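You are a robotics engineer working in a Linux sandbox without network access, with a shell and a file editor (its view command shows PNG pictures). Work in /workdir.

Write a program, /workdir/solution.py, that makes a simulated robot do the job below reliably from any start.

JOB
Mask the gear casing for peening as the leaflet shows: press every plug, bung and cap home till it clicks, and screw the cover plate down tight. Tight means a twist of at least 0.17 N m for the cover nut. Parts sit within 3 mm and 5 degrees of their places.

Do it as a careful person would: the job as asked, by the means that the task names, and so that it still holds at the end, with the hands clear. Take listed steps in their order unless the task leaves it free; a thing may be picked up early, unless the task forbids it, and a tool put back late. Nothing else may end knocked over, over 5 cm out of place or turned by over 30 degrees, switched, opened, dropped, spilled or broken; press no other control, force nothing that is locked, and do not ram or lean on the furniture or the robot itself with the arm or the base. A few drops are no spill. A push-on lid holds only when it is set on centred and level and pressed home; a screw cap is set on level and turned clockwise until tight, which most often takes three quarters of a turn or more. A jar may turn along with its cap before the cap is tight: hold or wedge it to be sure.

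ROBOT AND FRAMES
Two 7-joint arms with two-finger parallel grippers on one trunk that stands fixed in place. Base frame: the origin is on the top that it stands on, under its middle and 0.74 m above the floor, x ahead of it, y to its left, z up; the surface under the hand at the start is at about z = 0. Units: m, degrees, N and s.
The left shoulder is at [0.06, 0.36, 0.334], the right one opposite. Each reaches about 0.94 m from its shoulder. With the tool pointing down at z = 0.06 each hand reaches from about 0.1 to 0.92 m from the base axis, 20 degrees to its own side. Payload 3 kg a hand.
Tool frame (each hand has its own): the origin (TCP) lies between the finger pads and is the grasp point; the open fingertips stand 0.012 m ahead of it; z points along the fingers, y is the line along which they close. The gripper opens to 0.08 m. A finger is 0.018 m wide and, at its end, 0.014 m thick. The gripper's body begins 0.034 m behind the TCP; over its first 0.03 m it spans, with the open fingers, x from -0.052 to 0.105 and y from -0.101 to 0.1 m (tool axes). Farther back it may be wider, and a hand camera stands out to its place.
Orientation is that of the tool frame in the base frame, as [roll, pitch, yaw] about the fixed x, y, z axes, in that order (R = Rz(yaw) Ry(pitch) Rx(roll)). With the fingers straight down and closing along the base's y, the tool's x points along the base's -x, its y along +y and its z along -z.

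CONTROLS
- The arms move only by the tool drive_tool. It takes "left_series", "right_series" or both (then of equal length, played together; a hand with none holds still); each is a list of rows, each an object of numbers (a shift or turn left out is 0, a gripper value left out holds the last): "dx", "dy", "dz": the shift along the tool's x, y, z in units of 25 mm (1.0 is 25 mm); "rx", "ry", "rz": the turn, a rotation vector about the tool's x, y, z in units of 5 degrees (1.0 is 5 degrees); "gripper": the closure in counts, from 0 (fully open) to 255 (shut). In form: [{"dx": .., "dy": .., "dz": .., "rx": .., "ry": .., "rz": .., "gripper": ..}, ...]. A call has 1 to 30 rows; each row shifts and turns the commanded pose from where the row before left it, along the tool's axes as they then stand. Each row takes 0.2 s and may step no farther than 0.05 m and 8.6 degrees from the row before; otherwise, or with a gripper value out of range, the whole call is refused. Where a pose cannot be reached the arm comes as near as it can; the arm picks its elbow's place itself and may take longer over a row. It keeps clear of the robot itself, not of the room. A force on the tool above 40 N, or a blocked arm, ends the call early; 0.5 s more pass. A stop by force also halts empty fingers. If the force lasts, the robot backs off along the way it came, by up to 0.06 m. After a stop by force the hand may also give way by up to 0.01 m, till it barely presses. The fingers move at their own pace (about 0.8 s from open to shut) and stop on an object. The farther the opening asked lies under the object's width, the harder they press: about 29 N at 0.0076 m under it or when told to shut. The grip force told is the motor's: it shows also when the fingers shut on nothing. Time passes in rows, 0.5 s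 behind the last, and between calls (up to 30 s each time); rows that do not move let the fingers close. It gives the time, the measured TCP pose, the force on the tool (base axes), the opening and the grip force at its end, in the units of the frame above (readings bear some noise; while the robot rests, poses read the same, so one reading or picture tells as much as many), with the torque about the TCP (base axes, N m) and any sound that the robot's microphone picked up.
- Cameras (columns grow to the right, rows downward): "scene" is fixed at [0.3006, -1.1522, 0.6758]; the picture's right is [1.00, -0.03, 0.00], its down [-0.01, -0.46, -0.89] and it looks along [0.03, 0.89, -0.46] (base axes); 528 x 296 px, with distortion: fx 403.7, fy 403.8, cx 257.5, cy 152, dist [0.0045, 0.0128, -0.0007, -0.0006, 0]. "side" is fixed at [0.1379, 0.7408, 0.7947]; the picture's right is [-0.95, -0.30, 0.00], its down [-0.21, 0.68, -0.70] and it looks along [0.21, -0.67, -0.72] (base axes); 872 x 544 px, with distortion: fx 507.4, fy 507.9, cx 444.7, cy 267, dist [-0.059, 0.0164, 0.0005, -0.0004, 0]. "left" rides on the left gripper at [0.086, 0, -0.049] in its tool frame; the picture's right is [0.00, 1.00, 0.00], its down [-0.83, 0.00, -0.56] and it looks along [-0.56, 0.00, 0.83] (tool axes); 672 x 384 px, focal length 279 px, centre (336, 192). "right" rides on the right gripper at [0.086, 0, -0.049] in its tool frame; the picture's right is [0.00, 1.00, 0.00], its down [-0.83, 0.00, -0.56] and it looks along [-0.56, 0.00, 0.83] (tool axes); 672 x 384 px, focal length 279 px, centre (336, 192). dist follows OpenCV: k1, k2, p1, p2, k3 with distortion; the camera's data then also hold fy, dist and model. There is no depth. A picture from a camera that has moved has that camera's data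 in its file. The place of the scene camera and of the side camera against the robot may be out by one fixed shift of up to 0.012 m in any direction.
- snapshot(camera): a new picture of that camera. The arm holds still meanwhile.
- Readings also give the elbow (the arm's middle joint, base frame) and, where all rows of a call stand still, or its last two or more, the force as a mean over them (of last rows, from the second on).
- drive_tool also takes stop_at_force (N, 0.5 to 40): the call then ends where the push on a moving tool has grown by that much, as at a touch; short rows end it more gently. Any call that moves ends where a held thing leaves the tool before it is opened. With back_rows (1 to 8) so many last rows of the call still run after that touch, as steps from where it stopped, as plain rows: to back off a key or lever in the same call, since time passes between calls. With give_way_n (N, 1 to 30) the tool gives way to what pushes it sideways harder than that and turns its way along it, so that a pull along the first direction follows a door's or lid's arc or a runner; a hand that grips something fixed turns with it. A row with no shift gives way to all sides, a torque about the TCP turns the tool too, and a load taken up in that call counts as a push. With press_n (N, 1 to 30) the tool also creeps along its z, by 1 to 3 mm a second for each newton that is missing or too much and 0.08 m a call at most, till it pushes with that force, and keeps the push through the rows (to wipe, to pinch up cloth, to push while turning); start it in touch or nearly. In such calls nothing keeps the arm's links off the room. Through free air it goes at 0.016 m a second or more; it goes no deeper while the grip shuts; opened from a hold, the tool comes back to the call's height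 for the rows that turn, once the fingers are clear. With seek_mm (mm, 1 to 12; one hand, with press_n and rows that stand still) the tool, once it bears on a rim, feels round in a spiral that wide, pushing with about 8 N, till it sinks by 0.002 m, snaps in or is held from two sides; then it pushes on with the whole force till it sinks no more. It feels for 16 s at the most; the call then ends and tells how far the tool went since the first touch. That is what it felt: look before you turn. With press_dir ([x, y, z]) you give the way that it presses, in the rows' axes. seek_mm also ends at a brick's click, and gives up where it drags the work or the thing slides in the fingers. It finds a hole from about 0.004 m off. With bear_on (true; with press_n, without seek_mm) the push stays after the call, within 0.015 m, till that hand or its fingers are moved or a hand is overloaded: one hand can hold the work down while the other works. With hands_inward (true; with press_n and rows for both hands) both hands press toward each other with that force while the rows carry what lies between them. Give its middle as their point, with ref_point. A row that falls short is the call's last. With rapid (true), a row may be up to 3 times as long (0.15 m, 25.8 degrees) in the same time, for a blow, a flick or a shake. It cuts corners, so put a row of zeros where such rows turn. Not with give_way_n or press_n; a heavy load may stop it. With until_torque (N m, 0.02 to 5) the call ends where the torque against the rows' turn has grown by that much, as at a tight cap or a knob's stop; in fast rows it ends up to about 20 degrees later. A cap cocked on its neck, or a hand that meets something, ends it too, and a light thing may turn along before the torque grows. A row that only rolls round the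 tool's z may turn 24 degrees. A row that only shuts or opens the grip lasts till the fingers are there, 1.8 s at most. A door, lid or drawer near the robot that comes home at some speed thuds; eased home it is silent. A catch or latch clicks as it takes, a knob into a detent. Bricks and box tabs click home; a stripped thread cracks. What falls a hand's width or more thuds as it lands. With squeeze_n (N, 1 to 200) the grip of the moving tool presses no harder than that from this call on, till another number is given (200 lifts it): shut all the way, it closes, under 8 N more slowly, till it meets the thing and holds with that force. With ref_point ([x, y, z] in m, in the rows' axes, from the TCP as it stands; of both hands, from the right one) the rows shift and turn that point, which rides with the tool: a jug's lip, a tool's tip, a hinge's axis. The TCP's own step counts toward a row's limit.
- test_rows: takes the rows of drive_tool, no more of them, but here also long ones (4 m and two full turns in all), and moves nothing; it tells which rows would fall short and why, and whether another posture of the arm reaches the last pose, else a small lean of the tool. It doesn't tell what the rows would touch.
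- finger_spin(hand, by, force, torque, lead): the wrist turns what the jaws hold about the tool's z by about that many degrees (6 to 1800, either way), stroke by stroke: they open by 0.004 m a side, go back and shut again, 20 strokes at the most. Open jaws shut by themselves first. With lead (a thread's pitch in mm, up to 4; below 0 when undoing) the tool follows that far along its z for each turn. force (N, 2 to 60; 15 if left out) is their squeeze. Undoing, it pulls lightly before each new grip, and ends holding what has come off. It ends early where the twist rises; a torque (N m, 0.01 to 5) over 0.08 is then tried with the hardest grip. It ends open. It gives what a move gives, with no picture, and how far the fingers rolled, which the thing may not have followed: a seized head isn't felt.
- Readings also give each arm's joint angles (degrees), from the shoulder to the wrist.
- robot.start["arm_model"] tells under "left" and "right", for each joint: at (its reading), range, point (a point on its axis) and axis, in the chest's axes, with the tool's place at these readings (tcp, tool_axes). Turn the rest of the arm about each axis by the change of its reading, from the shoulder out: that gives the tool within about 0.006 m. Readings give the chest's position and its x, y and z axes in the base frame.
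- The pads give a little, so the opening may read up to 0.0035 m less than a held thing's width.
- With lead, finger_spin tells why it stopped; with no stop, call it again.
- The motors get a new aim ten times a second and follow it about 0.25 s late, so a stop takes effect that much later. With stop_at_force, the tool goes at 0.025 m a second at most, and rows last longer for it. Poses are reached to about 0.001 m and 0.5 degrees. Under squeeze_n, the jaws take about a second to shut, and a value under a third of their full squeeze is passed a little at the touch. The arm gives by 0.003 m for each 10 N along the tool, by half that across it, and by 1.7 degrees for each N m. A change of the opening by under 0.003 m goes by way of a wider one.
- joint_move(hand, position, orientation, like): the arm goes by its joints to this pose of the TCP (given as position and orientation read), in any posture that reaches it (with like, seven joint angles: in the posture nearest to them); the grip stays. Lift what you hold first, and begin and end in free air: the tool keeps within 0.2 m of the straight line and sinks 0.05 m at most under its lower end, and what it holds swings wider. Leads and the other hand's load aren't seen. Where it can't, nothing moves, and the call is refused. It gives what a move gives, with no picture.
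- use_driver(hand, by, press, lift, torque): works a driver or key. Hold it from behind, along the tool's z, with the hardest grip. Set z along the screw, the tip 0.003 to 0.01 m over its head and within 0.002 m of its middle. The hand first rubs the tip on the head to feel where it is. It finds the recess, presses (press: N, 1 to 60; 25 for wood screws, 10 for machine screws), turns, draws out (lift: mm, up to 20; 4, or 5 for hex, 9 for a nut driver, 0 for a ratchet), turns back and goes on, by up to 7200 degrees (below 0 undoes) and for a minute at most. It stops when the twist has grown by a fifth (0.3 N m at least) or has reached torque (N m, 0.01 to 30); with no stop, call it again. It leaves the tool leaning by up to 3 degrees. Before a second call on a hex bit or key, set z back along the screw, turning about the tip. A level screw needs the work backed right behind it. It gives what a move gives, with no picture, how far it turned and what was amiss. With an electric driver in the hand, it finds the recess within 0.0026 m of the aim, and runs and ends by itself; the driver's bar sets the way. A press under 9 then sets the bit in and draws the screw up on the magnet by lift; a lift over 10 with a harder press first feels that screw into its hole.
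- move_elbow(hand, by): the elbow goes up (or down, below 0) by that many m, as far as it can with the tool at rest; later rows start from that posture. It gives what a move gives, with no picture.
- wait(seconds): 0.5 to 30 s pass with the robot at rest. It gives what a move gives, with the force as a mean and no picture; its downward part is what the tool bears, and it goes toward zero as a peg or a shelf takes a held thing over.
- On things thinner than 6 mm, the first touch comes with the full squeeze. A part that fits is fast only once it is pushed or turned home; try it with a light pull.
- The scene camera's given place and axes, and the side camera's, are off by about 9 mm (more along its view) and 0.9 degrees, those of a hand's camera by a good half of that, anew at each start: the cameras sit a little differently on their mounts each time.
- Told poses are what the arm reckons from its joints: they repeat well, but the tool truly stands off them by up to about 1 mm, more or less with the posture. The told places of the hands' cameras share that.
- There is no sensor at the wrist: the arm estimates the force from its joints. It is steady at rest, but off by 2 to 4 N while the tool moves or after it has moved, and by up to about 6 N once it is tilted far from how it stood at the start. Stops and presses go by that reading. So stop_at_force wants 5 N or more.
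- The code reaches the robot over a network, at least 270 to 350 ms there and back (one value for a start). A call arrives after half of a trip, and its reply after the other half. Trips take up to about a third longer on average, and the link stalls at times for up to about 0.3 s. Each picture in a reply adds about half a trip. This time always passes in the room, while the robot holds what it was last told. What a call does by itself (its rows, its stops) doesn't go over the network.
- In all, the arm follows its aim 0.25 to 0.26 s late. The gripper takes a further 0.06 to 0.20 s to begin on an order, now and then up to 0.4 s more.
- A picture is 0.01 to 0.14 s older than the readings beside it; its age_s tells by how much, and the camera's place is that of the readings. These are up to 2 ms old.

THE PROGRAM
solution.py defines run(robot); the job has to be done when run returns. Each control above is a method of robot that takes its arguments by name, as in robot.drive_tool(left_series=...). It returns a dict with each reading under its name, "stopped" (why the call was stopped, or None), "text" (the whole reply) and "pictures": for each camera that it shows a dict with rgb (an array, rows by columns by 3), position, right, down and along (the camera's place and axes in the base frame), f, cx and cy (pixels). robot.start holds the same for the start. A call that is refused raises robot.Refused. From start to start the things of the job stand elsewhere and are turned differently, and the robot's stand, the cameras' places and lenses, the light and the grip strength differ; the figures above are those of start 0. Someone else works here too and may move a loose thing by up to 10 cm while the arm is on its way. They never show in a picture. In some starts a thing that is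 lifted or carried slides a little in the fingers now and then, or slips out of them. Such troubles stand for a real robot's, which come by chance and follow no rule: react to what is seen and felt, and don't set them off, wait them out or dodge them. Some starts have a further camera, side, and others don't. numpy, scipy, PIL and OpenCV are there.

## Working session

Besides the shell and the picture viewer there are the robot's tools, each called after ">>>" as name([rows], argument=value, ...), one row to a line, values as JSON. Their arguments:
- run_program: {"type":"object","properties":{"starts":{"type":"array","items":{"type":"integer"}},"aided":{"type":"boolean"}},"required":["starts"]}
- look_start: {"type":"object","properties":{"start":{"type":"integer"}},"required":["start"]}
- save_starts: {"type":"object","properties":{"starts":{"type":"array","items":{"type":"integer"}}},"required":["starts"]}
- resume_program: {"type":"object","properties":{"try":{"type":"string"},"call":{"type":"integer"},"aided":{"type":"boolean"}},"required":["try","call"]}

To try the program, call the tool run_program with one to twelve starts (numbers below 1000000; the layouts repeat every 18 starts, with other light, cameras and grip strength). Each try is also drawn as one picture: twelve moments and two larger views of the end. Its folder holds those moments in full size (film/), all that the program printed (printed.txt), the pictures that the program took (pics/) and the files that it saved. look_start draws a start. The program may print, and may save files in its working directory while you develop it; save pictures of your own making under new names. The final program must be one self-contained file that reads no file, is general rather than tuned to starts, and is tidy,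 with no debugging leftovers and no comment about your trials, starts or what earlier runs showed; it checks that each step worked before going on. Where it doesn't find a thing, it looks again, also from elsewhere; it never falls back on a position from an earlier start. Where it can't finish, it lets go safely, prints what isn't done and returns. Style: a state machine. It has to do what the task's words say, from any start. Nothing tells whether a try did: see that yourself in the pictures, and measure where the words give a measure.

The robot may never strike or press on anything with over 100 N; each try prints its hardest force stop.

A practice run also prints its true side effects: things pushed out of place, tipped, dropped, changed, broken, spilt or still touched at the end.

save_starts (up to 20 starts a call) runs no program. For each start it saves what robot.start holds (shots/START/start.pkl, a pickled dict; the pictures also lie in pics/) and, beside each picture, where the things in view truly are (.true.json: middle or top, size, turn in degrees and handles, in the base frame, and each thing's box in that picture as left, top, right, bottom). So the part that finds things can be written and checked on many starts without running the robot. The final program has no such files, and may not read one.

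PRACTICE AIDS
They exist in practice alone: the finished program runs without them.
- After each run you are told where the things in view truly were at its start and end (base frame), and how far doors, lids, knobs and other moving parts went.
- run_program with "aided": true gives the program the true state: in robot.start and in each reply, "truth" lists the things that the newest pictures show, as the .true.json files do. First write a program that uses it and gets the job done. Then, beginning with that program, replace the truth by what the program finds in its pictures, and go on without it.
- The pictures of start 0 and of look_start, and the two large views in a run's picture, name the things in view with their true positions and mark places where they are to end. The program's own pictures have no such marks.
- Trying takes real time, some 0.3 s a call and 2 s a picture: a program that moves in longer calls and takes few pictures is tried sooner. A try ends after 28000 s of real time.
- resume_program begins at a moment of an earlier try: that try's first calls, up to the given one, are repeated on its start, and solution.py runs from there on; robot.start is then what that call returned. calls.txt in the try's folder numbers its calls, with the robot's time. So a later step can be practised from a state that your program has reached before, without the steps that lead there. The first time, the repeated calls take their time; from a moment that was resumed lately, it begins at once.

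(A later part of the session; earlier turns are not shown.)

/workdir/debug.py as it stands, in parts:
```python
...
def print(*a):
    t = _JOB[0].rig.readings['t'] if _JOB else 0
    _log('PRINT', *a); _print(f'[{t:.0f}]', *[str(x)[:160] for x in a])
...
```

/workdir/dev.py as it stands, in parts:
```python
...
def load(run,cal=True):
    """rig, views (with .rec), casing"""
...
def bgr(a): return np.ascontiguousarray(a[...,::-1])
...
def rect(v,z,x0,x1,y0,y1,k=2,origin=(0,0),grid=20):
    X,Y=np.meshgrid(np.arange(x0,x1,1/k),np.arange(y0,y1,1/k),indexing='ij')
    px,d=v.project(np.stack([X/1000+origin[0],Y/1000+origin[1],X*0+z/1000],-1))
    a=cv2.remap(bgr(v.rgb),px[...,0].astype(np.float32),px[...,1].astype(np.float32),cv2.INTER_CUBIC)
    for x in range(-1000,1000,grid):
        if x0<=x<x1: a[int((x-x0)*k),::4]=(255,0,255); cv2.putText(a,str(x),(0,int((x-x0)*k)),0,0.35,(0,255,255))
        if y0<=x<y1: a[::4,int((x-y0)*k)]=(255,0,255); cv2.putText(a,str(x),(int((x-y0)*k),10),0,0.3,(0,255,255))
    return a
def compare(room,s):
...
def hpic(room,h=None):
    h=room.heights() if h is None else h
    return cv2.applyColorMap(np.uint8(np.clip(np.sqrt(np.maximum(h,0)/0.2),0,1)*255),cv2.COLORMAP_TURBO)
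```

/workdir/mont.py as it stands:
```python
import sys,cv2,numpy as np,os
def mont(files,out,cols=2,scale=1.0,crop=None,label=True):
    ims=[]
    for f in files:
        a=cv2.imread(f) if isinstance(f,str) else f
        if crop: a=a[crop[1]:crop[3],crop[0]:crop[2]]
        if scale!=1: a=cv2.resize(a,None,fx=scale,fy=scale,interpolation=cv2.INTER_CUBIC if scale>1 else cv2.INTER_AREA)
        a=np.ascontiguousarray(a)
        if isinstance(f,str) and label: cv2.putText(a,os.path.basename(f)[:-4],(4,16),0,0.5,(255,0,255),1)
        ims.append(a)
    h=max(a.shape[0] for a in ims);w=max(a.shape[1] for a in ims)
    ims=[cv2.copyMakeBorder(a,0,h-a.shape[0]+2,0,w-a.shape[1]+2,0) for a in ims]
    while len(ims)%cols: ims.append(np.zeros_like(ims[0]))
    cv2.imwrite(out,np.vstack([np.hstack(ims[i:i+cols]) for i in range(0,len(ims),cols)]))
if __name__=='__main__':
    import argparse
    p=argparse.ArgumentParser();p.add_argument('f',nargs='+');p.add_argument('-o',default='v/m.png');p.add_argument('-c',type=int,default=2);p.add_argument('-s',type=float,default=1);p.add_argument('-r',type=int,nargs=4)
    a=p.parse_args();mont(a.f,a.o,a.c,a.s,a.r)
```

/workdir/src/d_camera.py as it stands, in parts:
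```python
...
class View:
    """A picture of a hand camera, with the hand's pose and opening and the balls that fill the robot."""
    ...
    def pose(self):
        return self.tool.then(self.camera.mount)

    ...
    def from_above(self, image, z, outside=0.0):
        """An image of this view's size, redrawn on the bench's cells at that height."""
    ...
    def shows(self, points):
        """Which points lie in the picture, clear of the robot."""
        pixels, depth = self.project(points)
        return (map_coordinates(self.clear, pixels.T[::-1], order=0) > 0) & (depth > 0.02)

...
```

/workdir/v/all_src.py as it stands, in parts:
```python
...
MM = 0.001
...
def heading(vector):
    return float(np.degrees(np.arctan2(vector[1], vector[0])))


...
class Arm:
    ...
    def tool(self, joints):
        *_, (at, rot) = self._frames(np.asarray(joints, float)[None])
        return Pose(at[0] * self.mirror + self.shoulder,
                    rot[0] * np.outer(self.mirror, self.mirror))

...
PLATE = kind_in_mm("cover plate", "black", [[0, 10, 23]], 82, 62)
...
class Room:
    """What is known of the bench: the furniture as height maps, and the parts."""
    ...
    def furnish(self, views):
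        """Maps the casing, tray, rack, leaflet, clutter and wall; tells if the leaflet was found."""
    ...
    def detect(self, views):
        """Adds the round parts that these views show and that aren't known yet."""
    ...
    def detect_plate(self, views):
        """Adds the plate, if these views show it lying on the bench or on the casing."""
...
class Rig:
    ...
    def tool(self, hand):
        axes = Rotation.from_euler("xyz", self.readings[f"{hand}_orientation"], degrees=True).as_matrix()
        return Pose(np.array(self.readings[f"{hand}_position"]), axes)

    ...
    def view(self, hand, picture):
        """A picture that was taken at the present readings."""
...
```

>>> run_program(starts=[6,7,8,9,10,11,12,13,14,15,16,17])

```text
start 6: the program ran to its end; ended at 106 s after 49 calls; force stops 0; side effects: none; picture: runs/018_start6/film.png
truly, at the start (base frame, m): cover plate middle [0.443, -0.296, 0.009], turned 12.0 degrees; small plug middle [0.202, 0.241, 0.017], turned -63.0 degrees; small plug middle [0.345, 0.258, 0.029], turned -7.0 degrees; small plug middle [0.461, 0.34, 0.017], turned -141.0 degrees; small plug middle [0.465, 0.007, 0.017], turned 145.0 degrees; small plug middle [0.271, 0.292, 0.029], turned -113.0 degrees; small plug middle [0.487, 0.088, 0.017], turned 83.0 degrees; wide plug middle [0.404, 0.27, 0.029], turned 41.0 degrees; wide plug middle [0.413, 0.143, 0.017], turned 30.0 degrees; large bung middle [0.498, -0.198, 0.017], turned -178.0 degrees; small bung middle [0.194, -0.33, 0.017], turned 85.0 degrees; stud cap middle [0.129, -0.196, 0.011], turned -140.0 degrees; stud cap middle [0.458, -0.417, 0.015], turned 113.0 degrees; stud cap middle [0.264, -0.422, 0.015], turned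 -88.0 degrees; stud cap middle [0.374, -0.212, 0.011], turned 84.0 degrees; cover nut middle [0.576, -0.268, 0.008], turned 66.0 degrees
truly, at the end (base frame, m): cover plate middle [0.443, -0.296, 0.009], turned 12.0 degrees; small plug middle [0.202, 0.241, 0.017], turned -63.0 degrees; small plug middle [0.345, 0.258, 0.029], turned -7.0 degrees; small plug middle [0.461, 0.34, 0.017], turned -141.0 degrees; small plug middle [0.465, 0.007, 0.017], turned 145.0 degrees; small plug middle [0.271, 0.292, 0.029], turned -113.0 degrees; small plug middle [0.487, 0.088, 0.017], turned 83.0 degrees; wide plug middle [0.404, 0.27, 0.029], turned 41.0 degrees; wide plug middle [0.413, 0.143, 0.017], turned 30.0 degrees; large bung middle [0.498, -0.198, 0.017], turned -178.0 degrees; small bung middle [0.194, -0.33, 0.017], turned 85.0 degrees; stud cap middle [0.129, -0.196, 0.011], turned -140.0 degrees; stud cap middle [0.458, -0.417, 0.015], turned 113.0 degrees; stud cap middle [0.264, -0.422, 0.015], turned -88.0 degrees; stud cap middle [0.374, -0.212, 0.011], turned 84.0 degrees; cover nut middle [0.576, -0.268, 0.008], turned 66.0 degrees

start 7: the program ran to its end; ended at 99 s after 49 calls; force stops 0; side effects: none; picture: runs/018_start7/film.png
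truly, at the start (base frame, m): cover plate middle [0.304, -0.246, 0.009], turned -105.0 degrees; small plug middle [0.316, 0.481, 0.017], turned -165.0 degrees; small plug middle [0.201, 0.199, 0.008], turned 93.0 degrees; small plug middle [0.512, 0.08, 0.017], turned -152.0 degrees; small plug middle [0.487, 0.22, 0.017], turned -155.0 degrees; small plug middle [0.338, 0.347, 0.02], turned -143.0 degrees; small plug middle [0.246, 0.278, 0.017], turned -66.0 degrees; wide plug middle [0.428, 0.293, 0.029], turned -150.0 degrees; wide plug middle [0.499, 0.29, 0.017], turned 149.0 degrees; large bung middle [0.497, -0.014, 0.017], turned -88.0 degrees; small bung middle [0.554, -0.289, 0.017], turned -137.0 degrees; stud cap middle [0.532, -0.221, 0.011], turned -16.0 degrees; stud cap middle [0.144, -0.118, 0.011], turned 67.0 degrees; stud cap middle [0.258, -0.31, 0.015], turned -171.0 degrees; stud cap middle [0.443, -0.319, 0.015], turned -70.0 degrees; cover nut middle [0.171, -0.032, 0.008], turned -124.0 degrees
truly, at the end (base frame, m): cover plate middle [0.304, -0.246, 0.009], turned -105.0 degrees; small plug middle [0.316, 0.481, 0.017], turned -165.0 degrees; small plug middle [0.201, 0.199, 0.008], turned 93.0 degrees; small plug middle [0.512, 0.08, 0.017], turned -152.0 degrees; small plug middle [0.487, 0.22, 0.017], turned -155.0 degrees; small plug middle [0.338, 0.347, 0.02], turned -143.0 degrees; small plug middle [0.246, 0.278, 0.017], turned -66.0 degrees; wide plug middle [0.428, 0.293, 0.029], turned -150.0 degrees; wide plug middle [0.499, 0.29, 0.017], turned 149.0 degrees; large bung middle [0.497, -0.014, 0.017], turned -88.0 degrees; small bung middle [0.554, -0.289, 0.017], turned -137.0 degrees; stud cap middle [0.532, -0.221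, 0.011], turned -16.0 degrees; stud cap middle [0.144, -0.118, 0.011], turned 67.0 degrees; stud cap middle [0.258, -0.31, 0.015], turned -171.0 degrees; stud cap middle [0.443, -0.319, 0.015], turned -70.0 degrees; cover nut middle [0.171, -0.032, 0.008], turned -124.0 degrees

start 8: the program ran to its end; ended at 103 s after 50 calls; force stops 0; side effects: none; picture: runs/018_start8/film.png
truly, at the start (base frame, m): cover plate middle [0.299, -0.302, 0.009], turned -160.0 degrees; small plug middle [0.385, 0.287, 0.029], turned 1.0 degrees; small plug middle [0.209, 0.275, 0.017], turned 88.0 degrees; small plug middle [0.508, 0.303, 0.017], turned -99.0 degrees; small plug middle [0.386, 0.245, 0.017], turned -163.0 degrees; small plug middle [0.511, 0.115, 0.017], turned -144.0 degrees; small plug middle [0.249, 0.477, 0.017], turned 104.0 degrees; wide plug middle [0.496, 0.208, 0.017], turned 126.0 degrees; wide plug middle [0.494, 0.395, 0.017], turned -167.0 degrees; large bung middle [0.392, -0.177, 0.021], turned -17.0 degrees; small bung middle [0.183, 0.061, 0.017], turned -9.0 degrees; stud cap middle [0.176, -0.119, 0.011], turned 178.0 degrees; stud cap middle [0.375, -0.409, 0.011], turned -71.0 degrees; stud cap middle [0.133, -0.246, 0.011], turned -175.0 degrees; stud cap middle [0.51, -0.139, 0.011], turned -32.0 degrees; cover nut middle [0.225, -0.315, 0.01], turned -66.0 degrees
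truly, at the end (base frame, m): cover plate middle [0.299, -0.302, 0.009], turned -160.0 degrees; small plug middle [0.385, 0.287, 0.029], turned 1.0 degrees; small plug middle [0.209, 0.275, 0.017], turned 88.0 degrees; small plug middle [0.508, 0.303, 0.017], turned -99.0 degrees; small plug middle [0.386, 0.245, 0.017], turned -163.0 degrees; small plug middle [0.511, 0.115, 0.017], turned -144.0 degrees; small plug middle [0.249, 0.477, 0.017], turned 104.0 degrees; wide plug middle [0.496, 0.208, 0.017], turned 126.0 degrees; wide plug middle [0.494, 0.395, 0.017], turned -167.0 degrees; large bung middle [0.392, -0.177, 0.021], turned -17.0 degrees; small bung middle [0.183, 0.061, 0.017], turned -9.0 degrees; stud cap middle [0.176, -0.119, 0.011], turned 178.0 degrees; stud cap middle [0.375, -0.409, 0.011], turned -71.0 degrees; stud cap middle [0.133, -0.246, 0.011], turned -175.0 degrees; stud cap middle [0.51, -0.139, 0.011], turned -32.0 degrees; cover nut middle [0.225, -0.315, 0.01], turned -66.0 degrees

start 9: the program ran to its end; ended at 100 s after 50 calls; force stops 0; side effects: none; picture: runs/018_start9/film.png
truly, at the start (base frame, m): cover plate middle [0.298, -0.1, 0.009], turned 6.0 degrees; small plug middle [0.413, 0.36, 0.017], turned -35.0 degrees; small plug middle [0.235, 0.233, 0.027], turned -113.0 degrees; small plug middle [0.213, 0.296, 0.017], turned -141.0 degrees; small plug middle [0.45, 0.545, 0.017], turned 37.0 degrees; small plug middle [0.484, 0.412, 0.017], turned 29.0 degrees; small plug middle [0.508, 0.109, 0.017], turned 62.0 degrees; wide plug middle [0.383, 0.569, 0.017], turned 119.0 degrees; wide plug middle [0.255, 0.487, 0.017], turned 13.0 degrees; large bung middle [0.401, -0.334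, 0.017], turned 11.0 degrees; small bung middle [0.33, -0.2, 0.021], turned -94.0 degrees; stud cap middle [0.171, -0.191, 0.011], turned 60.0 degrees; stud cap middle [0.17, -0.131, 0.011], turned 67.0 degrees; stud cap middle [0.389, -0.196, 0.015], turned -95.0 degrees; stud cap middle [0.593, -0.131, 0.011], turned -11.0 degrees; cover nut middle [0.181, 0.068, 0.008], turned -149.0 degrees
truly, at the end (base frame, m): cover plate middle [0.298, -0.1, 0.009], turned 6.0 degrees; small plug middle [0.413, 0.36, 0.017], turned -35.0 degrees; small plug middle [0.235, 0.233, 0.027], turned -113.0 degrees; small plug middle [0.213, 0.296, 0.017], turned -141.0 degrees; small plug middle [0.45, 0.545, 0.017], turned 37.0 degrees; small plug middle [0.484, 0.412, 0.017], turned 29.0 degrees; small plug middle [0.508, 0.109, 0.017], turned 62.0 degrees; wide plug middle [0.383, 0.569, 0.017], turned 119.0 degrees; wide plug middle [0.255, 0.487, 0.017], turned 13.0 degrees; large bung middle [0.401, -0.334, 0.017], turned 11.0 degrees; small bung middle [0.33, -0.2, 0.021], turned -94.0 degrees; stud cap middle [0.171, -0.191, 0.011], turned 60.0 degrees; stud cap middle [0.17, -0.131, 0.011], turned 67.0 degrees; stud cap middle [0.389, -0.196, 0.015], turned -95.0 degrees; cover nut middle [0.181, 0.068, 0.008], turned -149.0 degrees; cover nut middle [0.406, -0.021, 0.008], turned -91.0 degrees

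start 10: the program ran to its end; ended at 101 s after 49 calls; force stops 0; side effects: none; picture: runs/018_start10/film.png
truly, at the start (base frame, m): cover plate middle [0.285, -0.292, 0.009], turned 178.0 degrees; small plug middle [0.465, 0.294, 0.017], turned -8.0 degrees; small plug middle [0.499, 0.232, 0.017], turned 176.0 degrees; small plug middle [0.464, 0.211, 0.017], turned -11.0 degrees; small plug middle [0.449, 0.441, 0.017], turned 166.0 degrees; small plug middle [0.199, 0.293, 0.017], turned 120.0 degrees; wide plug middle [0.479, 0.048, 0.017], turned -116.0 degrees; wide plug middle [0.238, 0.437, 0.011], turned -100.0 degrees; large bung middle [0.542, -0.234, 0.017], turned -155.0 degrees; small bung middle [0.221, -0.194, 0.017], turned -101.0 degrees; stud cap middle [0.383, -0.309, 0.015], turned 0.0 degrees; stud cap middle [0.473, -0.256, 0.015], turned -155.0 degrees; stud cap middle [0.534, -0.307, 0.011], turned -144.0 degrees; stud cap middle [0.09, -0.049, 0.011], turned -118.0 degrees; cover nut middle [0.43, -0.444, 0.008], turned 79.0 degrees; cover nut middle [0.492, -0.023, 0.008], turned 97.0 degrees
truly, at the end (base frame, m): cover plate middle [0.285, -0.292, 0.009], turned 178.0 degrees; small plug middle [0.465, 0.294, 0.017], turned -8.0 degrees; small plug middle [0.499, 0.232, 0.017], turned 176.0 degrees; small plug middle [0.464, 0.211, 0.017], turned -11.0 degrees; small plug middle [0.449, 0.441, 0.017], turned 166.0 degrees; small plug middle [0.199, 0.293, 0.017], turned 120.0 degrees; wide plug middle [0.479, 0.048, 0.017], turned -116.0 degrees; wide plug middle [0.238, 0.437, 0.011], turned -100.0 degrees; large bung middle [0.542, -0.234, 0.017], turned -155.0 degrees; small bung middle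 [0.221, -0.194, 0.017], turned -101.0 degrees; stud cap middle [0.383, -0.309, 0.015], turned 0.0 degrees; stud cap middle [0.473, -0.256, 0.015], turned -155.0 degrees; stud cap middle [0.534, -0.307, 0.011], turned -144.0 degrees; stud cap middle [0.09, -0.049, 0.011], turned -118.0 degrees; cover nut middle [0.43, -0.444, 0.008], turned 79.0 degrees; cover nut middle [0.492, -0.023, 0.008], turned 97.0 degrees

start 11: the program ran to its end; ended at 103 s after 49 calls; force stops 0; side effects: none; picture: runs/018_start11/film.png
truly, at the start (base frame, m): cover plate middle [0.292, -0.315, 0.009], turned 0.0 degrees; small plug middle [0.495, 0.253, 0.017], turned 163.0 degrees; small plug middle [0.428, 0.345, 0.008], turned -17.0 degrees; small plug middle [0.302, 0.365, 0.017], turned -47.0 degrees; small plug middle [0.368, 0.39, 0.017], turned 48.0 degrees; small plug middle [0.276, 0.255, 0.012], turned -73.0 degrees; small plug middle [0.359, 0.154, 0.017], turned 165.0 degrees; wide plug middle [0.47, 0.139, 0.017], turned 6.0 degrees; wide plug middle [0.46, 0.27, 0.011], turned 90.0 degrees; large bung middle [0.502, -0.154, 0.017], turned -93.0 degrees; small bung middle [0.581, -0.298, 0.017], turned -178.0 degrees; stud cap middle [0.492, 0.045, 0.011], turned -119.0 degrees; stud cap middle [0.17, -0.08, 0.011], turned 52.0 degrees; stud cap middle [0.356, -0.319, 0.015], turned -119.0 degrees; stud cap middle [0.227, -0.417, 0.011], turned 112.0 degrees; cover nut middle [0.44, -0.421, 0.012], turned 170.0 degrees
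truly, at the end (base frame, m): cover plate middle [0.292, -0.315, 0.009], turned 0.0 degrees; small plug middle [0.495, 0.253, 0.017], turned 163.0 degrees; small plug middle [0.428, 0.345, 0.008], turned -17.0 degrees; small plug middle [0.302, 0.365, 0.017], turned -47.0 degrees; small plug middle [0.368, 0.39, 0.017], turned 48.0 degrees; small plug middle [0.276, 0.255, 0.012], turned -73.0 degrees; small plug middle [0.359, 0.154, 0.017], turned 165.0 degrees; wide plug middle [0.47, 0.139, 0.017], turned 6.0 degrees; wide plug middle [0.46, 0.27, 0.011], turned 90.0 degrees; large bung middle [0.502, -0.154, 0.017], turned -93.0 degrees; small bung middle [0.581, -0.298, 0.017], turned -178.0 degrees; stud cap middle [0.492, 0.045, 0.011], turned -119.0 degrees; stud cap middle [0.17, -0.08, 0.011], turned 52.0 degrees; stud cap middle [0.356, -0.319, 0.015], turned -119.0 degrees; stud cap middle [0.227, -0.417, 0.011], turned 112.0 degrees; cover nut middle [0.44, -0.421, 0.012], turned 170.0 degrees

start 12: the program ran to its end; ended at 103 s after 49 calls; force stops 0; side effects: none; picture: runs/018_start12/film.png
truly, at the start (base frame, m): cover plate middle [0.257, -0.244, 0.009], turned -2.0 degrees; small plug middle [0.217, 0.337, 0.017], turned -34.0 degrees; small plug middle [0.413, 0.074, 0.017], turned 34.0 degrees; small plug middle [0.331, 0.218, 0.017], turned 106.0 degrees; small plug middle [0.346, 0.311, 0.029], turned -144.0 degrees; small plug middle [0.325, 0.43, 0.008], turned 40.0 degrees; small plug middle [0.396, 0.402, 0.029], turned -106.0 degrees; wide plug middle [0.234, 0.405, 0.017], turned 109.0 degrees; wide plug middle [0.181, 0.015, 0.027], turned 83.0 degrees; large bung middle [0.441, -0.099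, 0.017], turned -96.0 degrees; small bung middle [0.421, -0.26, 0.021], turned -158.0 degrees; stud cap middle [0.136, -0.264, 0.011], turned -129.0 degrees; stud cap middle [0.182, -0.183, 0.007], turned -85.0 degrees; stud cap middle [0.505, -0.229, 0.011], turned 51.0 degrees; stud cap middle [0.512, -0.333, 0.011], turned 175.0 degrees; cover nut middle [0.34, -0.378, 0.012], turned -106.0 degrees
truly, at the end (base frame, m): cover plate middle [0.257, -0.244, 0.009], turned -2.0 degrees; small plug middle [0.217, 0.337, 0.017], turned -34.0 degrees; small plug middle [0.413, 0.074, 0.017], turned 34.0 degrees; small plug middle [0.331, 0.218, 0.017], turned 106.0 degrees; small plug middle [0.346, 0.311, 0.029], turned -144.0 degrees; small plug middle [0.325, 0.43, 0.008], turned 40.0 degrees; small plug middle [0.396, 0.402, 0.029], turned -106.0 degrees; wide plug middle [0.234, 0.405, 0.017], turned 109.0 degrees; wide plug middle [0.181, 0.015, 0.027], turned 83.0 degrees; large bung middle [0.441, -0.099, 0.017], turned -96.0 degrees; small bung middle [0.421, -0.26, 0.021], turned -158.0 degrees; stud cap middle [0.136, -0.264, 0.011], turned -129.0 degrees; stud cap middle [0.182, -0.183, 0.007], turned -85.0 degrees; stud cap middle [0.505, -0.229, 0.011], turned 51.0 degrees; stud cap middle [0.512, -0.333, 0.011], turned 175.0 degrees; cover nut middle [0.34, -0.378, 0.012], turned -106.0 degrees

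start 13: the program ran to its end; ended at 100 s after 50 calls; force stops 0; side effects: none; picture: runs/018_start13/film.png
truly, at the start (base frame, m): cover plate middle [0.161, 0.126, 0.005], turned 177.0 degrees; small plug middle [0.514, 0.335, 0.017], turned -27.0 degrees; small plug middle [0.234, 0.406, 0.017], turned -82.0 degrees; small plug middle [0.485, 0.287, 0.017], turned -82.0 degrees; small plug middle [0.312, 0.586, 0.017], turned 117.0 degrees; small plug middle [0.506, 0.475, 0.017], turned 38.0 degrees; small plug middle [0.27, 0.498, 0.017], turned 124.0 degrees; wide plug middle [0.202, 0.276, 0.017], turned -61.0 degrees; wide plug middle [0.4, 0.356, 0.017], turned 28.0 degrees; large bung middle [0.498, 0.105, 0.017], turned 165.0 degrees; small bung middle [0.149, -0.066, 0.017], turned 49.0 degrees; stud cap middle [0.58, 0.0, 0.011], turned -45.0 degrees; stud cap middle [0.509, -0.233, 0.007], turned 93.0 degrees; stud cap middle [0.507, 0.015, 0.011], turned 102.0 degrees; stud cap middle [0.344, -0.13, 0.015], turned -29.0 degrees; cover nut middle [0.393, -0.328, 0.008], turned 70.0 degrees
truly, at the end (base frame, m): cover plate middle [0.161, 0.126, 0.005], turned 177.0 degrees; small plug middle [0.514, 0.335, 0.017], turned -27.0 degrees; small plug middle [0.234, 0.406, 0.017], turned -82.0 degrees; small plug middle [0.485, 0.287, 0.017], turned -82.0 degrees; small plug middle [0.312, 0.586, 0.017], turned 117.0 degrees; small plug middle [0.506, 0.475, 0.017], turned 38.0 degrees; small plug middle [0.27, 0.498, 0.017], turned 124.0 degrees; wide plug middle [0.202, 0.276, 0.017], turned -61.0 degrees; wide plug middle [0.4, 0.356, 0.017], turned 28.0 degrees; large bung middle [0.498, 0.105, 0.017],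 turned 165.0 degrees; stud cap middle [0.58, 0.0, 0.011], turned -45.0 degrees; stud cap middle [0.509, -0.233, 0.007], turned 93.0 degrees; stud cap middle [0.507, 0.015, 0.011], turned 102.0 degrees; stud cap middle [0.344, -0.13, 0.015], turned -29.0 degrees; cover nut middle [0.393, -0.328, 0.008], turned 70.0 degrees; cover nut middle [0.282, -0.275, 0.01], turned 120.0 degrees

start 14: the program ran to its end; ended at 99 s after 50 calls; force stops 0; side effects: none; picture: runs/018_start14/film.png
truly, at the start (base frame, m): cover plate middle [0.35, -0.093, 0.009], turned -94.0 degrees; small plug middle [0.448, 0.297, 0.027], turned -146.0 degrees; small plug middle [0.354, 0.345, 0.017], turned -40.0 degrees; small plug middle [0.237, 0.147, 0.027], turned -173.0 degrees; small plug middle [0.396, 0.328, 0.027], turned -90.0 degrees; small plug middle [0.202, 0.404, 0.017], turned 127.0 degrees; small plug middle [0.209, 0.228, 0.008], turned 71.0 degrees; wide plug middle [0.26, 0.433, 0.029], turned 71.0 degrees; wide plug middle [0.464, 0.529, 0.017], turned 43.0 degrees; large bung middle [0.478, 0.141, 0.017], turned 172.0 degrees; small bung middle [0.535, -0.159, 0.017], turned -40.0 degrees; stud cap middle [0.206, 0.08, 0.011], turned -36.0 degrees; stud cap middle [0.213, -0.259, 0.011], turned 157.0 degrees; stud cap middle [0.103, -0.034, 0.011], turned -103.0 degrees; stud cap middle [0.163, 0.036, 0.011], turned 160.0 degrees; cover nut middle [0.349, -0.303, 0.008], turned -141.0 degrees
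truly, at the end (base frame, m): cover plate middle [0.35, -0.093, 0.009], turned -94.0 degrees; small plug middle [0.448, 0.297, 0.027], turned -146.0 degrees; small plug middle [0.354, 0.345, 0.017], turned -40.0 degrees; small plug middle [0.237, 0.147, 0.027], turned -173.0 degrees; small plug middle [0.396, 0.328, 0.027], turned -90.0 degrees; small plug middle [0.202, 0.404, 0.017], turned 127.0 degrees; small plug middle [0.209, 0.228, 0.008], turned 71.0 degrees; wide plug middle [0.26, 0.433, 0.029], turned 71.0 degrees; wide plug middle [0.464, 0.529, 0.017], turned 43.0 degrees; large bung middle [0.478, 0.141, 0.017], turned 172.0 degrees; small bung middle [0.535, -0.159, 0.017], turned -40.0 degrees; stud cap middle [0.206, 0.08, 0.011], turned -36.0 degrees; stud cap middle [0.213, -0.259, 0.011], turned 157.0 degrees; stud cap middle [0.103, -0.034, 0.011], turned -103.0 degrees; stud cap middle [0.163, 0.036, 0.011], turned 160.0 degrees; cover nut middle [0.349, -0.303, 0.008], turned -141.0 degrees

start 15: the program ran to its end; ended at 96 s after 50 calls; force stops 0; side effects: none; picture: runs/018_start15/film.png
truly, at the start (base frame, m): cover plate middle [0.292, -0.215, 0.009], turned 0.0 degrees; small plug middle [0.473, 0.33, 0.017], turned 79.0 degrees; small plug middle [0.218, 0.169, 0.017], turned 99.0 degrees; small plug middle [0.259, 0.293, 0.017], turned 75.0 degrees; small plug middle [0.272, 0.486, 0.017], turned -139.0 degrees; small plug middle [0.262, 0.416, 0.017], turned -68.0 degrees; small plug middle [0.206, 0.214, 0.017], turned 94.0 degrees; wide plug middle [0.363, 0.483, 0.017], turned -60.0 degrees; wide plug middle [0.485, 0.087, 0.017], turned -131.0 degrees; large bung middle [0.497, 0.005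, 0.017], turned -96.0 degrees; small bung middle [0.277, -0.315, 0.021], turned -134.0 degrees; stud cap middle [0.354, -0.224, 0.015], turned -107.0 degrees; stud cap middle [0.272, -0.121, 0.007], turned 169.0 degrees; stud cap middle [0.165, -0.208, 0.011], turned -150.0 degrees; stud cap middle [0.529, -0.361, 0.011], turned 91.0 degrees; cover nut middle [0.603, -0.23, 0.008], turned -174.0 degrees
truly, at the end (base frame, m): cover plate middle [0.292, -0.215, 0.009], turned 0.0 degrees; small plug middle [0.473, 0.33, 0.017], turned 79.0 degrees; small plug middle [0.218, 0.169, 0.017], turned 99.0 degrees; small plug middle [0.259, 0.293, 0.017], turned 75.0 degrees; small plug middle [0.272, 0.486, 0.017], turned -139.0 degrees; small plug middle [0.262, 0.416, 0.017], turned -68.0 degrees; small plug middle [0.206, 0.214, 0.017], turned 94.0 degrees; wide plug middle [0.363, 0.483, 0.017], turned -60.0 degrees; wide plug middle [0.485, 0.087, 0.017], turned -131.0 degrees; large bung middle [0.497, 0.005, 0.017], turned -96.0 degrees; small bung middle [0.277, -0.315, 0.021], turned -134.0 degrees; stud cap middle [0.354, -0.224, 0.015], turned -107.0 degrees; stud cap middle [0.272, -0.121, 0.007], turned 169.0 degrees; stud cap middle [0.165, -0.208, 0.011], turned -150.0 degrees; stud cap middle [0.529, -0.361, 0.011], turned 91.0 degrees; cover nut middle [0.603, -0.23, 0.008], turned -174.0 degrees

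start 16: the program ran to its end; ended at 101 s after 50 calls; force stops 0; side effects: none; picture: runs/018_start16/film.png
truly, at the start (base frame, m): cover plate middle [0.292, -0.165, 0.009], turned 0.0 degrees; small plug middle [0.222, 0.291, 0.017], turned -170.0 degrees; small plug middle [0.217, 0.435, 0.017], turned 98.0 degrees; small plug middle [0.473, 0.261, 0.017], turned -146.0 degrees; small plug middle [0.238, 0.33, 0.017], turned -24.0 degrees; small plug middle [0.21, 0.169, 0.008], turned 92.0 degrees; small plug middle [0.314, 0.304, 0.017], turned 43.0 degrees; wide plug middle [0.398, 0.313, 0.017], turned 81.0 degrees; wide plug middle [0.241, 0.406, 0.011], turned 90.0 degrees; large bung middle [0.432, -0.138, 0.021], turned -90.0 degrees; small bung middle [0.397, -0.294, 0.021], turned -54.0 degrees; stud cap middle [0.172, 0.12, 0.011], turned -52.0 degrees; stud cap middle [0.507, 0.003, 0.011], turned 46.0 degrees; stud cap middle [0.183, 0.01, 0.011], turned -70.0 degrees; stud cap middle [0.511, -0.106, 0.007], turned 88.0 degrees; cover nut middle [0.35, -0.168, 0.012], turned 98.0 degrees
truly, at the end (base frame, m): cover plate middle [0.292, -0.165, 0.009], turned 0.0 degrees; small plug middle [0.222, 0.291, 0.017], turned -170.0 degrees; small plug middle [0.217, 0.435, 0.017], turned 98.0 degrees; small plug middle [0.473, 0.261, 0.017], turned -146.0 degrees; small plug middle [0.238, 0.33, 0.017], turned -24.0 degrees; small plug middle [0.21, 0.169, 0.008], turned 92.0 degrees; small plug middle [0.314, 0.304, 0.017], turned 43.0 degrees; wide plug middle [0.398, 0.313, 0.017], turned 81.0 degrees; wide plug middle [0.241, 0.406, 0.011], turned 90.0 degrees; large bung middle [0.432, -0.138, 0.021],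 turned -90.0 degrees; small bung middle [0.397, -0.294, 0.021], turned -54.0 degrees; stud cap middle [0.172, 0.12, 0.011], turned -52.0 degrees; stud cap middle [0.507, 0.003, 0.011], turned 46.0 degrees; stud cap middle [0.183, 0.01, 0.011], turned -70.0 degrees; stud cap middle [0.511, -0.106, 0.007], turned 88.0 degrees; cover nut middle [0.35, -0.168, 0.012], turned 98.0 degrees

start 17: the program ran to its end; ended at 99 s after 49 calls; force stops 0; side effects: none; picture: runs/018_start17/film.png
truly, at the start (base frame, m): cover plate middle [0.505, -0.528, 0.005], turned -59.0 degrees; small plug middle [0.212, 0.006, 0.008], turned -102.0 degrees; small plug middle [0.506, 0.006, 0.017], turned 4.0 degrees; small plug middle [0.319, 0.368, 0.017], turned -21.0 degrees; small plug middle [0.481, 0.218, 0.017], turned -156.0 degrees; small plug middle [0.24, 0.206, 0.017], turned -179.0 degrees; small plug middle [0.23, 0.239, 0.017], turned -64.0 degrees; wide plug middle [0.358, 0.163, 0.017], turned -151.0 degrees; wide plug middle [0.331, 0.328, 0.029], turned 88.0 degrees; large bung middle [0.274, -0.343, 0.021], turned -66.0 degrees; small bung middle [0.57, -0.356, 0.017], turned 146.0 degrees; stud cap middle [0.212, -0.493, 0.011], turned 119.0 degrees; stud cap middle [0.483, -0.158, 0.011], turned 71.0 degrees; stud cap middle [0.147, -0.201, 0.011], turned -78.0 degrees; stud cap middle [0.33, -0.281, 0.015], turned -4.0 degrees; cover nut middle [0.306, -0.215, 0.008], turned 103.0 degrees
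truly, at the end (base frame, m): cover plate middle [0.505, -0.528, 0.005], turned -59.0 degrees; small plug middle [0.212, 0.006, 0.008], turned -102.0 degrees; small plug middle [0.506, 0.006, 0.017], turned 4.0 degrees; small plug middle [0.319, 0.368, 0.017], turned -21.0 degrees; small plug middle [0.481, 0.218, 0.017], turned -156.0 degrees; small plug middle [0.24, 0.206, 0.017], turned -179.0 degrees; small plug middle [0.23, 0.239, 0.017], turned -64.0 degrees; wide plug middle [0.358, 0.163, 0.017], turned -151.0 degrees; wide plug middle [0.331, 0.328, 0.029], turned 88.0 degrees; large bung middle [0.274, -0.343, 0.021], turned -66.0 degrees; small bung middle [0.57, -0.356, 0.017], turned 146.0 degrees; stud cap middle [0.212, -0.493, 0.011], turned 119.0 degrees; stud cap middle [0.483, -0.158, 0.011], turned 71.0 degrees; stud cap middle [0.147, -0.201, 0.011], turned -78.0 degrees; stud cap middle [0.33, -0.281, 0.015], turned -4.0 degrees; cover nut middle [0.306, -0.215, 0.008], turned 103.0 degrees
```

```bash
cd /workdir
cat >> dev.py <<'E'
SURVEYS={0:'012_start0',**{s:f'017_start{s}' for s in range(1,6)},**{s:f'018_start{s}' for s in range(6,18)}}
def surveyed(s):
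    rig,V,casing=load(SURVEYS[s]); vs=V[-14:]
    vs.sort(key=lambda v:v.tool.p[2]>0.25); vs=vs[:6]+V.first+vs[6:]
    room=Room();room.casing=casing;ok=room.furnish(vs);room.surveyed=True
    room.detect(vs);room.detect_plate(vs)
    return rig,room,vs,ok
E
cat > t5.py <<'E'
from dev import *
def one(s):
    cv2.setNumThreads(1)
    t=time.time();rig,room,vs,ok=surveyed(s)
    out=compare(room,s)
    for p in room.loose:
        if p.kind is PLATE: p.sights=[0,0]
    pickle.dump(dict(casing=(room.casing.p,room.casing.R),ground=room.ground.astype(np.float16),barred=room.barred,parts=[(p.kind.name,p.pose.p,p.pose.R,len(p.sights),p.proof) for p in room.loose]),open(f'v/room{s}.pkl','wb'))
    cv2.imwrite(f'v/h{s}.png',hpic(room)[::3,300:1650:3])
    return f'{s} {"" if ok else "NOSTAND"} n{len(room.loose)} {time.time()-t:.0f}s '+' | '.join(out)
if __name__=='__main__':
    from multiprocessing import Pool
    for o in Pool(2).imap(one,[int(a) for a in sys.argv[1:]] or range(18)): print(o,flush=True)
E
OMP_NUM_THREADS=1 python3 t5.py; python3 mont.py $(for i in $(seq 0 17); do echo v/h$i.png; done) -o v/a.png -c 4 -s 0.8
```

```text
0  n17 8s extra cover nut [ 455. -244.   12.] t0 n7
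1  n17 8s extra cover nut [ 368. -400.   11.] t1 n5
2  n17 8s extra cover nut [564. -43.   8.] t0 n7
3  n17 8s extra cover nut [401. -99.  12.] t4 n7
4  n17 9s extra cover nut [423.  45.   7.] t1 n5
5  n17 9s extra cover nut [502.  66.   8.] t2 n7
6  n17 9s extra cover nut [ 138. -245.    8.] t1 n5
7  n17 11s extra cover nut [ 623. -213.    8.] t1 n4
8  n17 9s cover nut [0.225, -0.315, 0.01] e[-0.6  0.3 -1.5] t23/1 n2 | extra cover nut [ 544. -207.    8.] t1 n6
9  n17 9s cover plate [0.298, -0.1, 0.009] e[-1.4 12.7 -2.5] t0/8 n16 | extra cover nut [406. -21.   8.] t1 n7
10  n17 9s extra small plug [327. 483.  16.] t1 n4
11  n17 9s extra cover nut [ 465. -491.    7.] t1 n5
12  n16 8s 
13  n17 8s extra cover nut [ 281. -275.    7.] t0 n4
14  n17 10s extra cover nut [507. -17.   7.] t1 n7
15  n17 9s extra cover nut [ 455. -204.   11.] t0 n7
16  n17 9s extra cover nut [ 381. -366.    7.] t1 n4
17  n17 9s extra cover nut [ 449. -382.   12.] t1 n6
```

View /workdir/v/a.png

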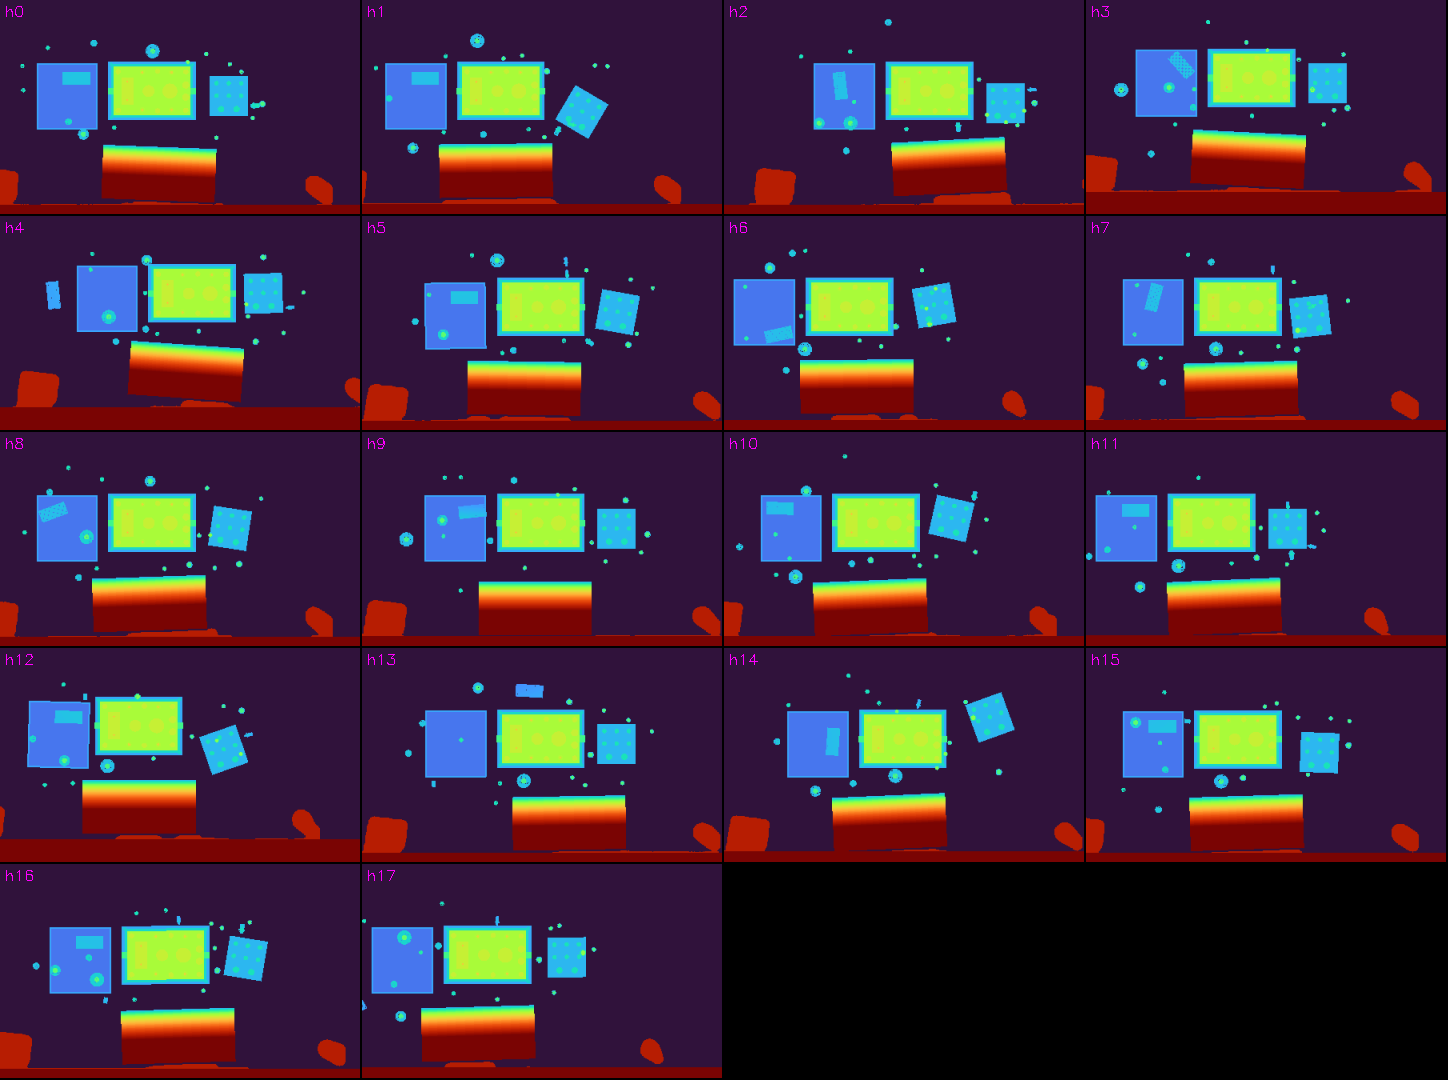

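```bash
cd /workdir && cat > t15.py <<'E'
from dev import *
ims=[]
rig,V,c=load('018_start12')
for i in (4,5,6): ims.append(bgr(V[i].rgb))
rig,V,c=load('018_start9')
a=[rect(V[i],10,250,350,-175,-25,k=2.2,grid=1000) for i in (4,7,8,12)]
ims.append(np.vstack([np.hstack(a[:2]),np.hstack(a[2:])])[:384])
mont(ims,'v/a.png',2)
E
python3 t15.py; grep -A17 "casing \[" runs/018_start12/log.txt | grep -i "cap\|nut"
```

```text
    stud cap [ 181.8 -182.5    7.5] t86 n5 
    stud cap [ 512.2 -333.4   10.7] t0 n6 2.7
    stud cap [ 505.5 -228.5   10.9] t0 n4 2.6
    stud cap [ 135.4 -263.6   10.8] t0 n2 1.5
    cover nut [ 339.6 -378.5   11.5] t0 n4 
```

View /workdir/v/a.png

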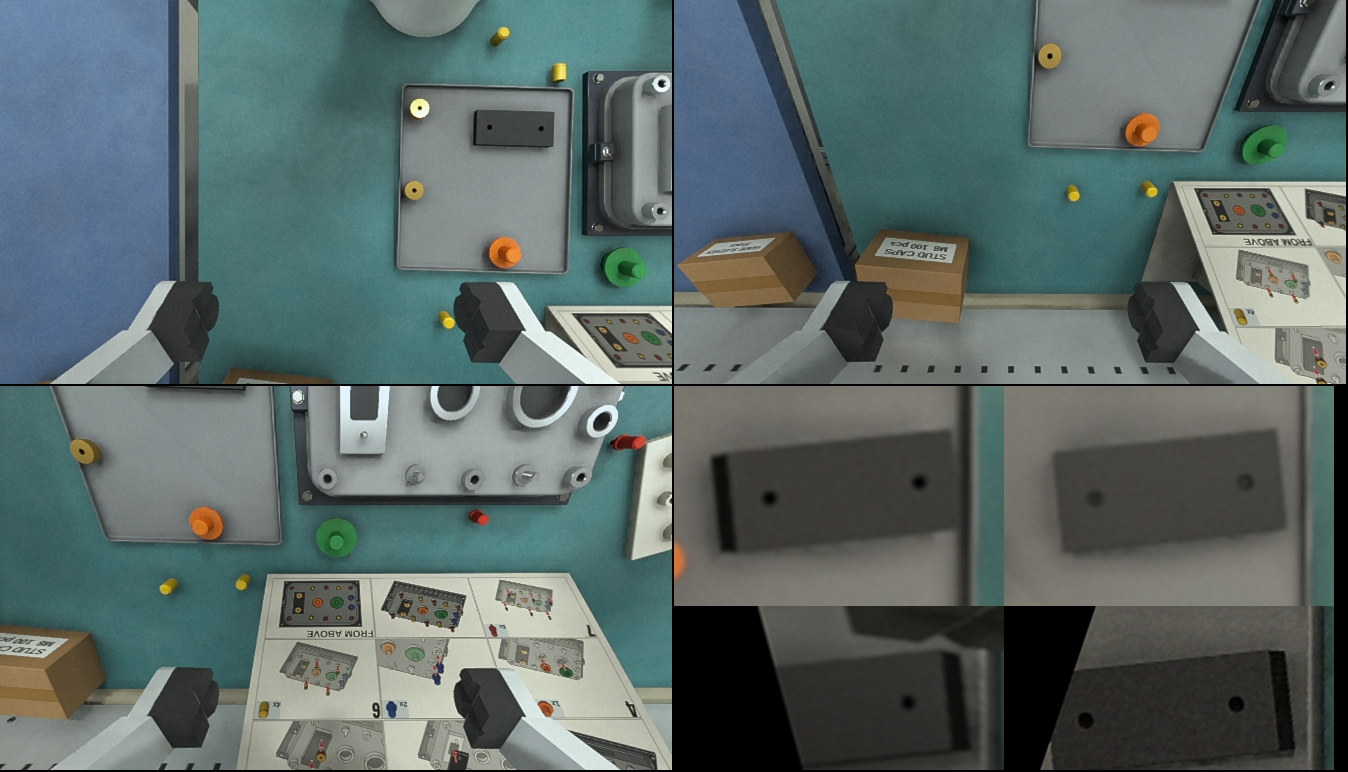

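```bash
cd /workdir && cat > t15.py <<'E'
from dev import *
import dev
rig,V,c=load('018_start12');v=V[4]
print(v.rgb[104:112:2,414:426:3].reshape(-1,3)[:8].tolist(), v.camera.balance)
rig,room,vs,ok=surveyed(9)
of=dev.fit_plate
def f(views,pose,*a):
    r=of(views,pose,*a);print(pose.p*1000,heading(pose.R[:,0]),'->',r[0].p*1000,heading(r[0].R[:,0]),r[1]);return r
dev.fit_plate=f
room.detect_plate(vs)
black, shown = (sum(view.from_above(view.clear * mask(view), 10 * MM) for view in vs) for mask in (View.black, lambda view: 1))
m=black/np.maximum(shown,1)
ims=[np.dstack([np.uint8(255*np.clip(m,0,1))]*3)[100:260,250:420]]
for v in vs:
    if v.shows(np.array([[.298,-.1,.01]]))[0]: ims.append(np.dstack([np.uint8(255*v.from_above(v.clear*v.black(),0.01))]*3)[100:260,250:420])
mont(ims,'v/a.png',6,1.3)
E
python3 t15.py
```

```text
[[241, 244, 159], [241, 243, 157], [246, 251, 169], [243, 255, 182], [243, 249, 166], [248, 247, 172], [123, 118, 58], [243, 254, 197]] [1.09 1.   0.95]
[300. -86.   9.] 5.0 -> [296.61 -87.29   6.47] 6.1127843307951215 0.6294416243654822
[ 284. -126.    9.] 85.0 -> [ 288.71 -128.17    8.96] 91.76150553941085 0.2138157894736842
[286. -48.   9.] 95.0 -> [289.17 -45.58   9.07] 90.1011328516288 0.15472779369627507
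[342. 234.  67.] 10.0 -> [343.45 232.77  62.74] 11.005107998566247 0.10857142857142857
[342.  78.  67.] 110.0 -> [343.52  75.93  67.13] 108.75729345841533 0.024719101123595506
```

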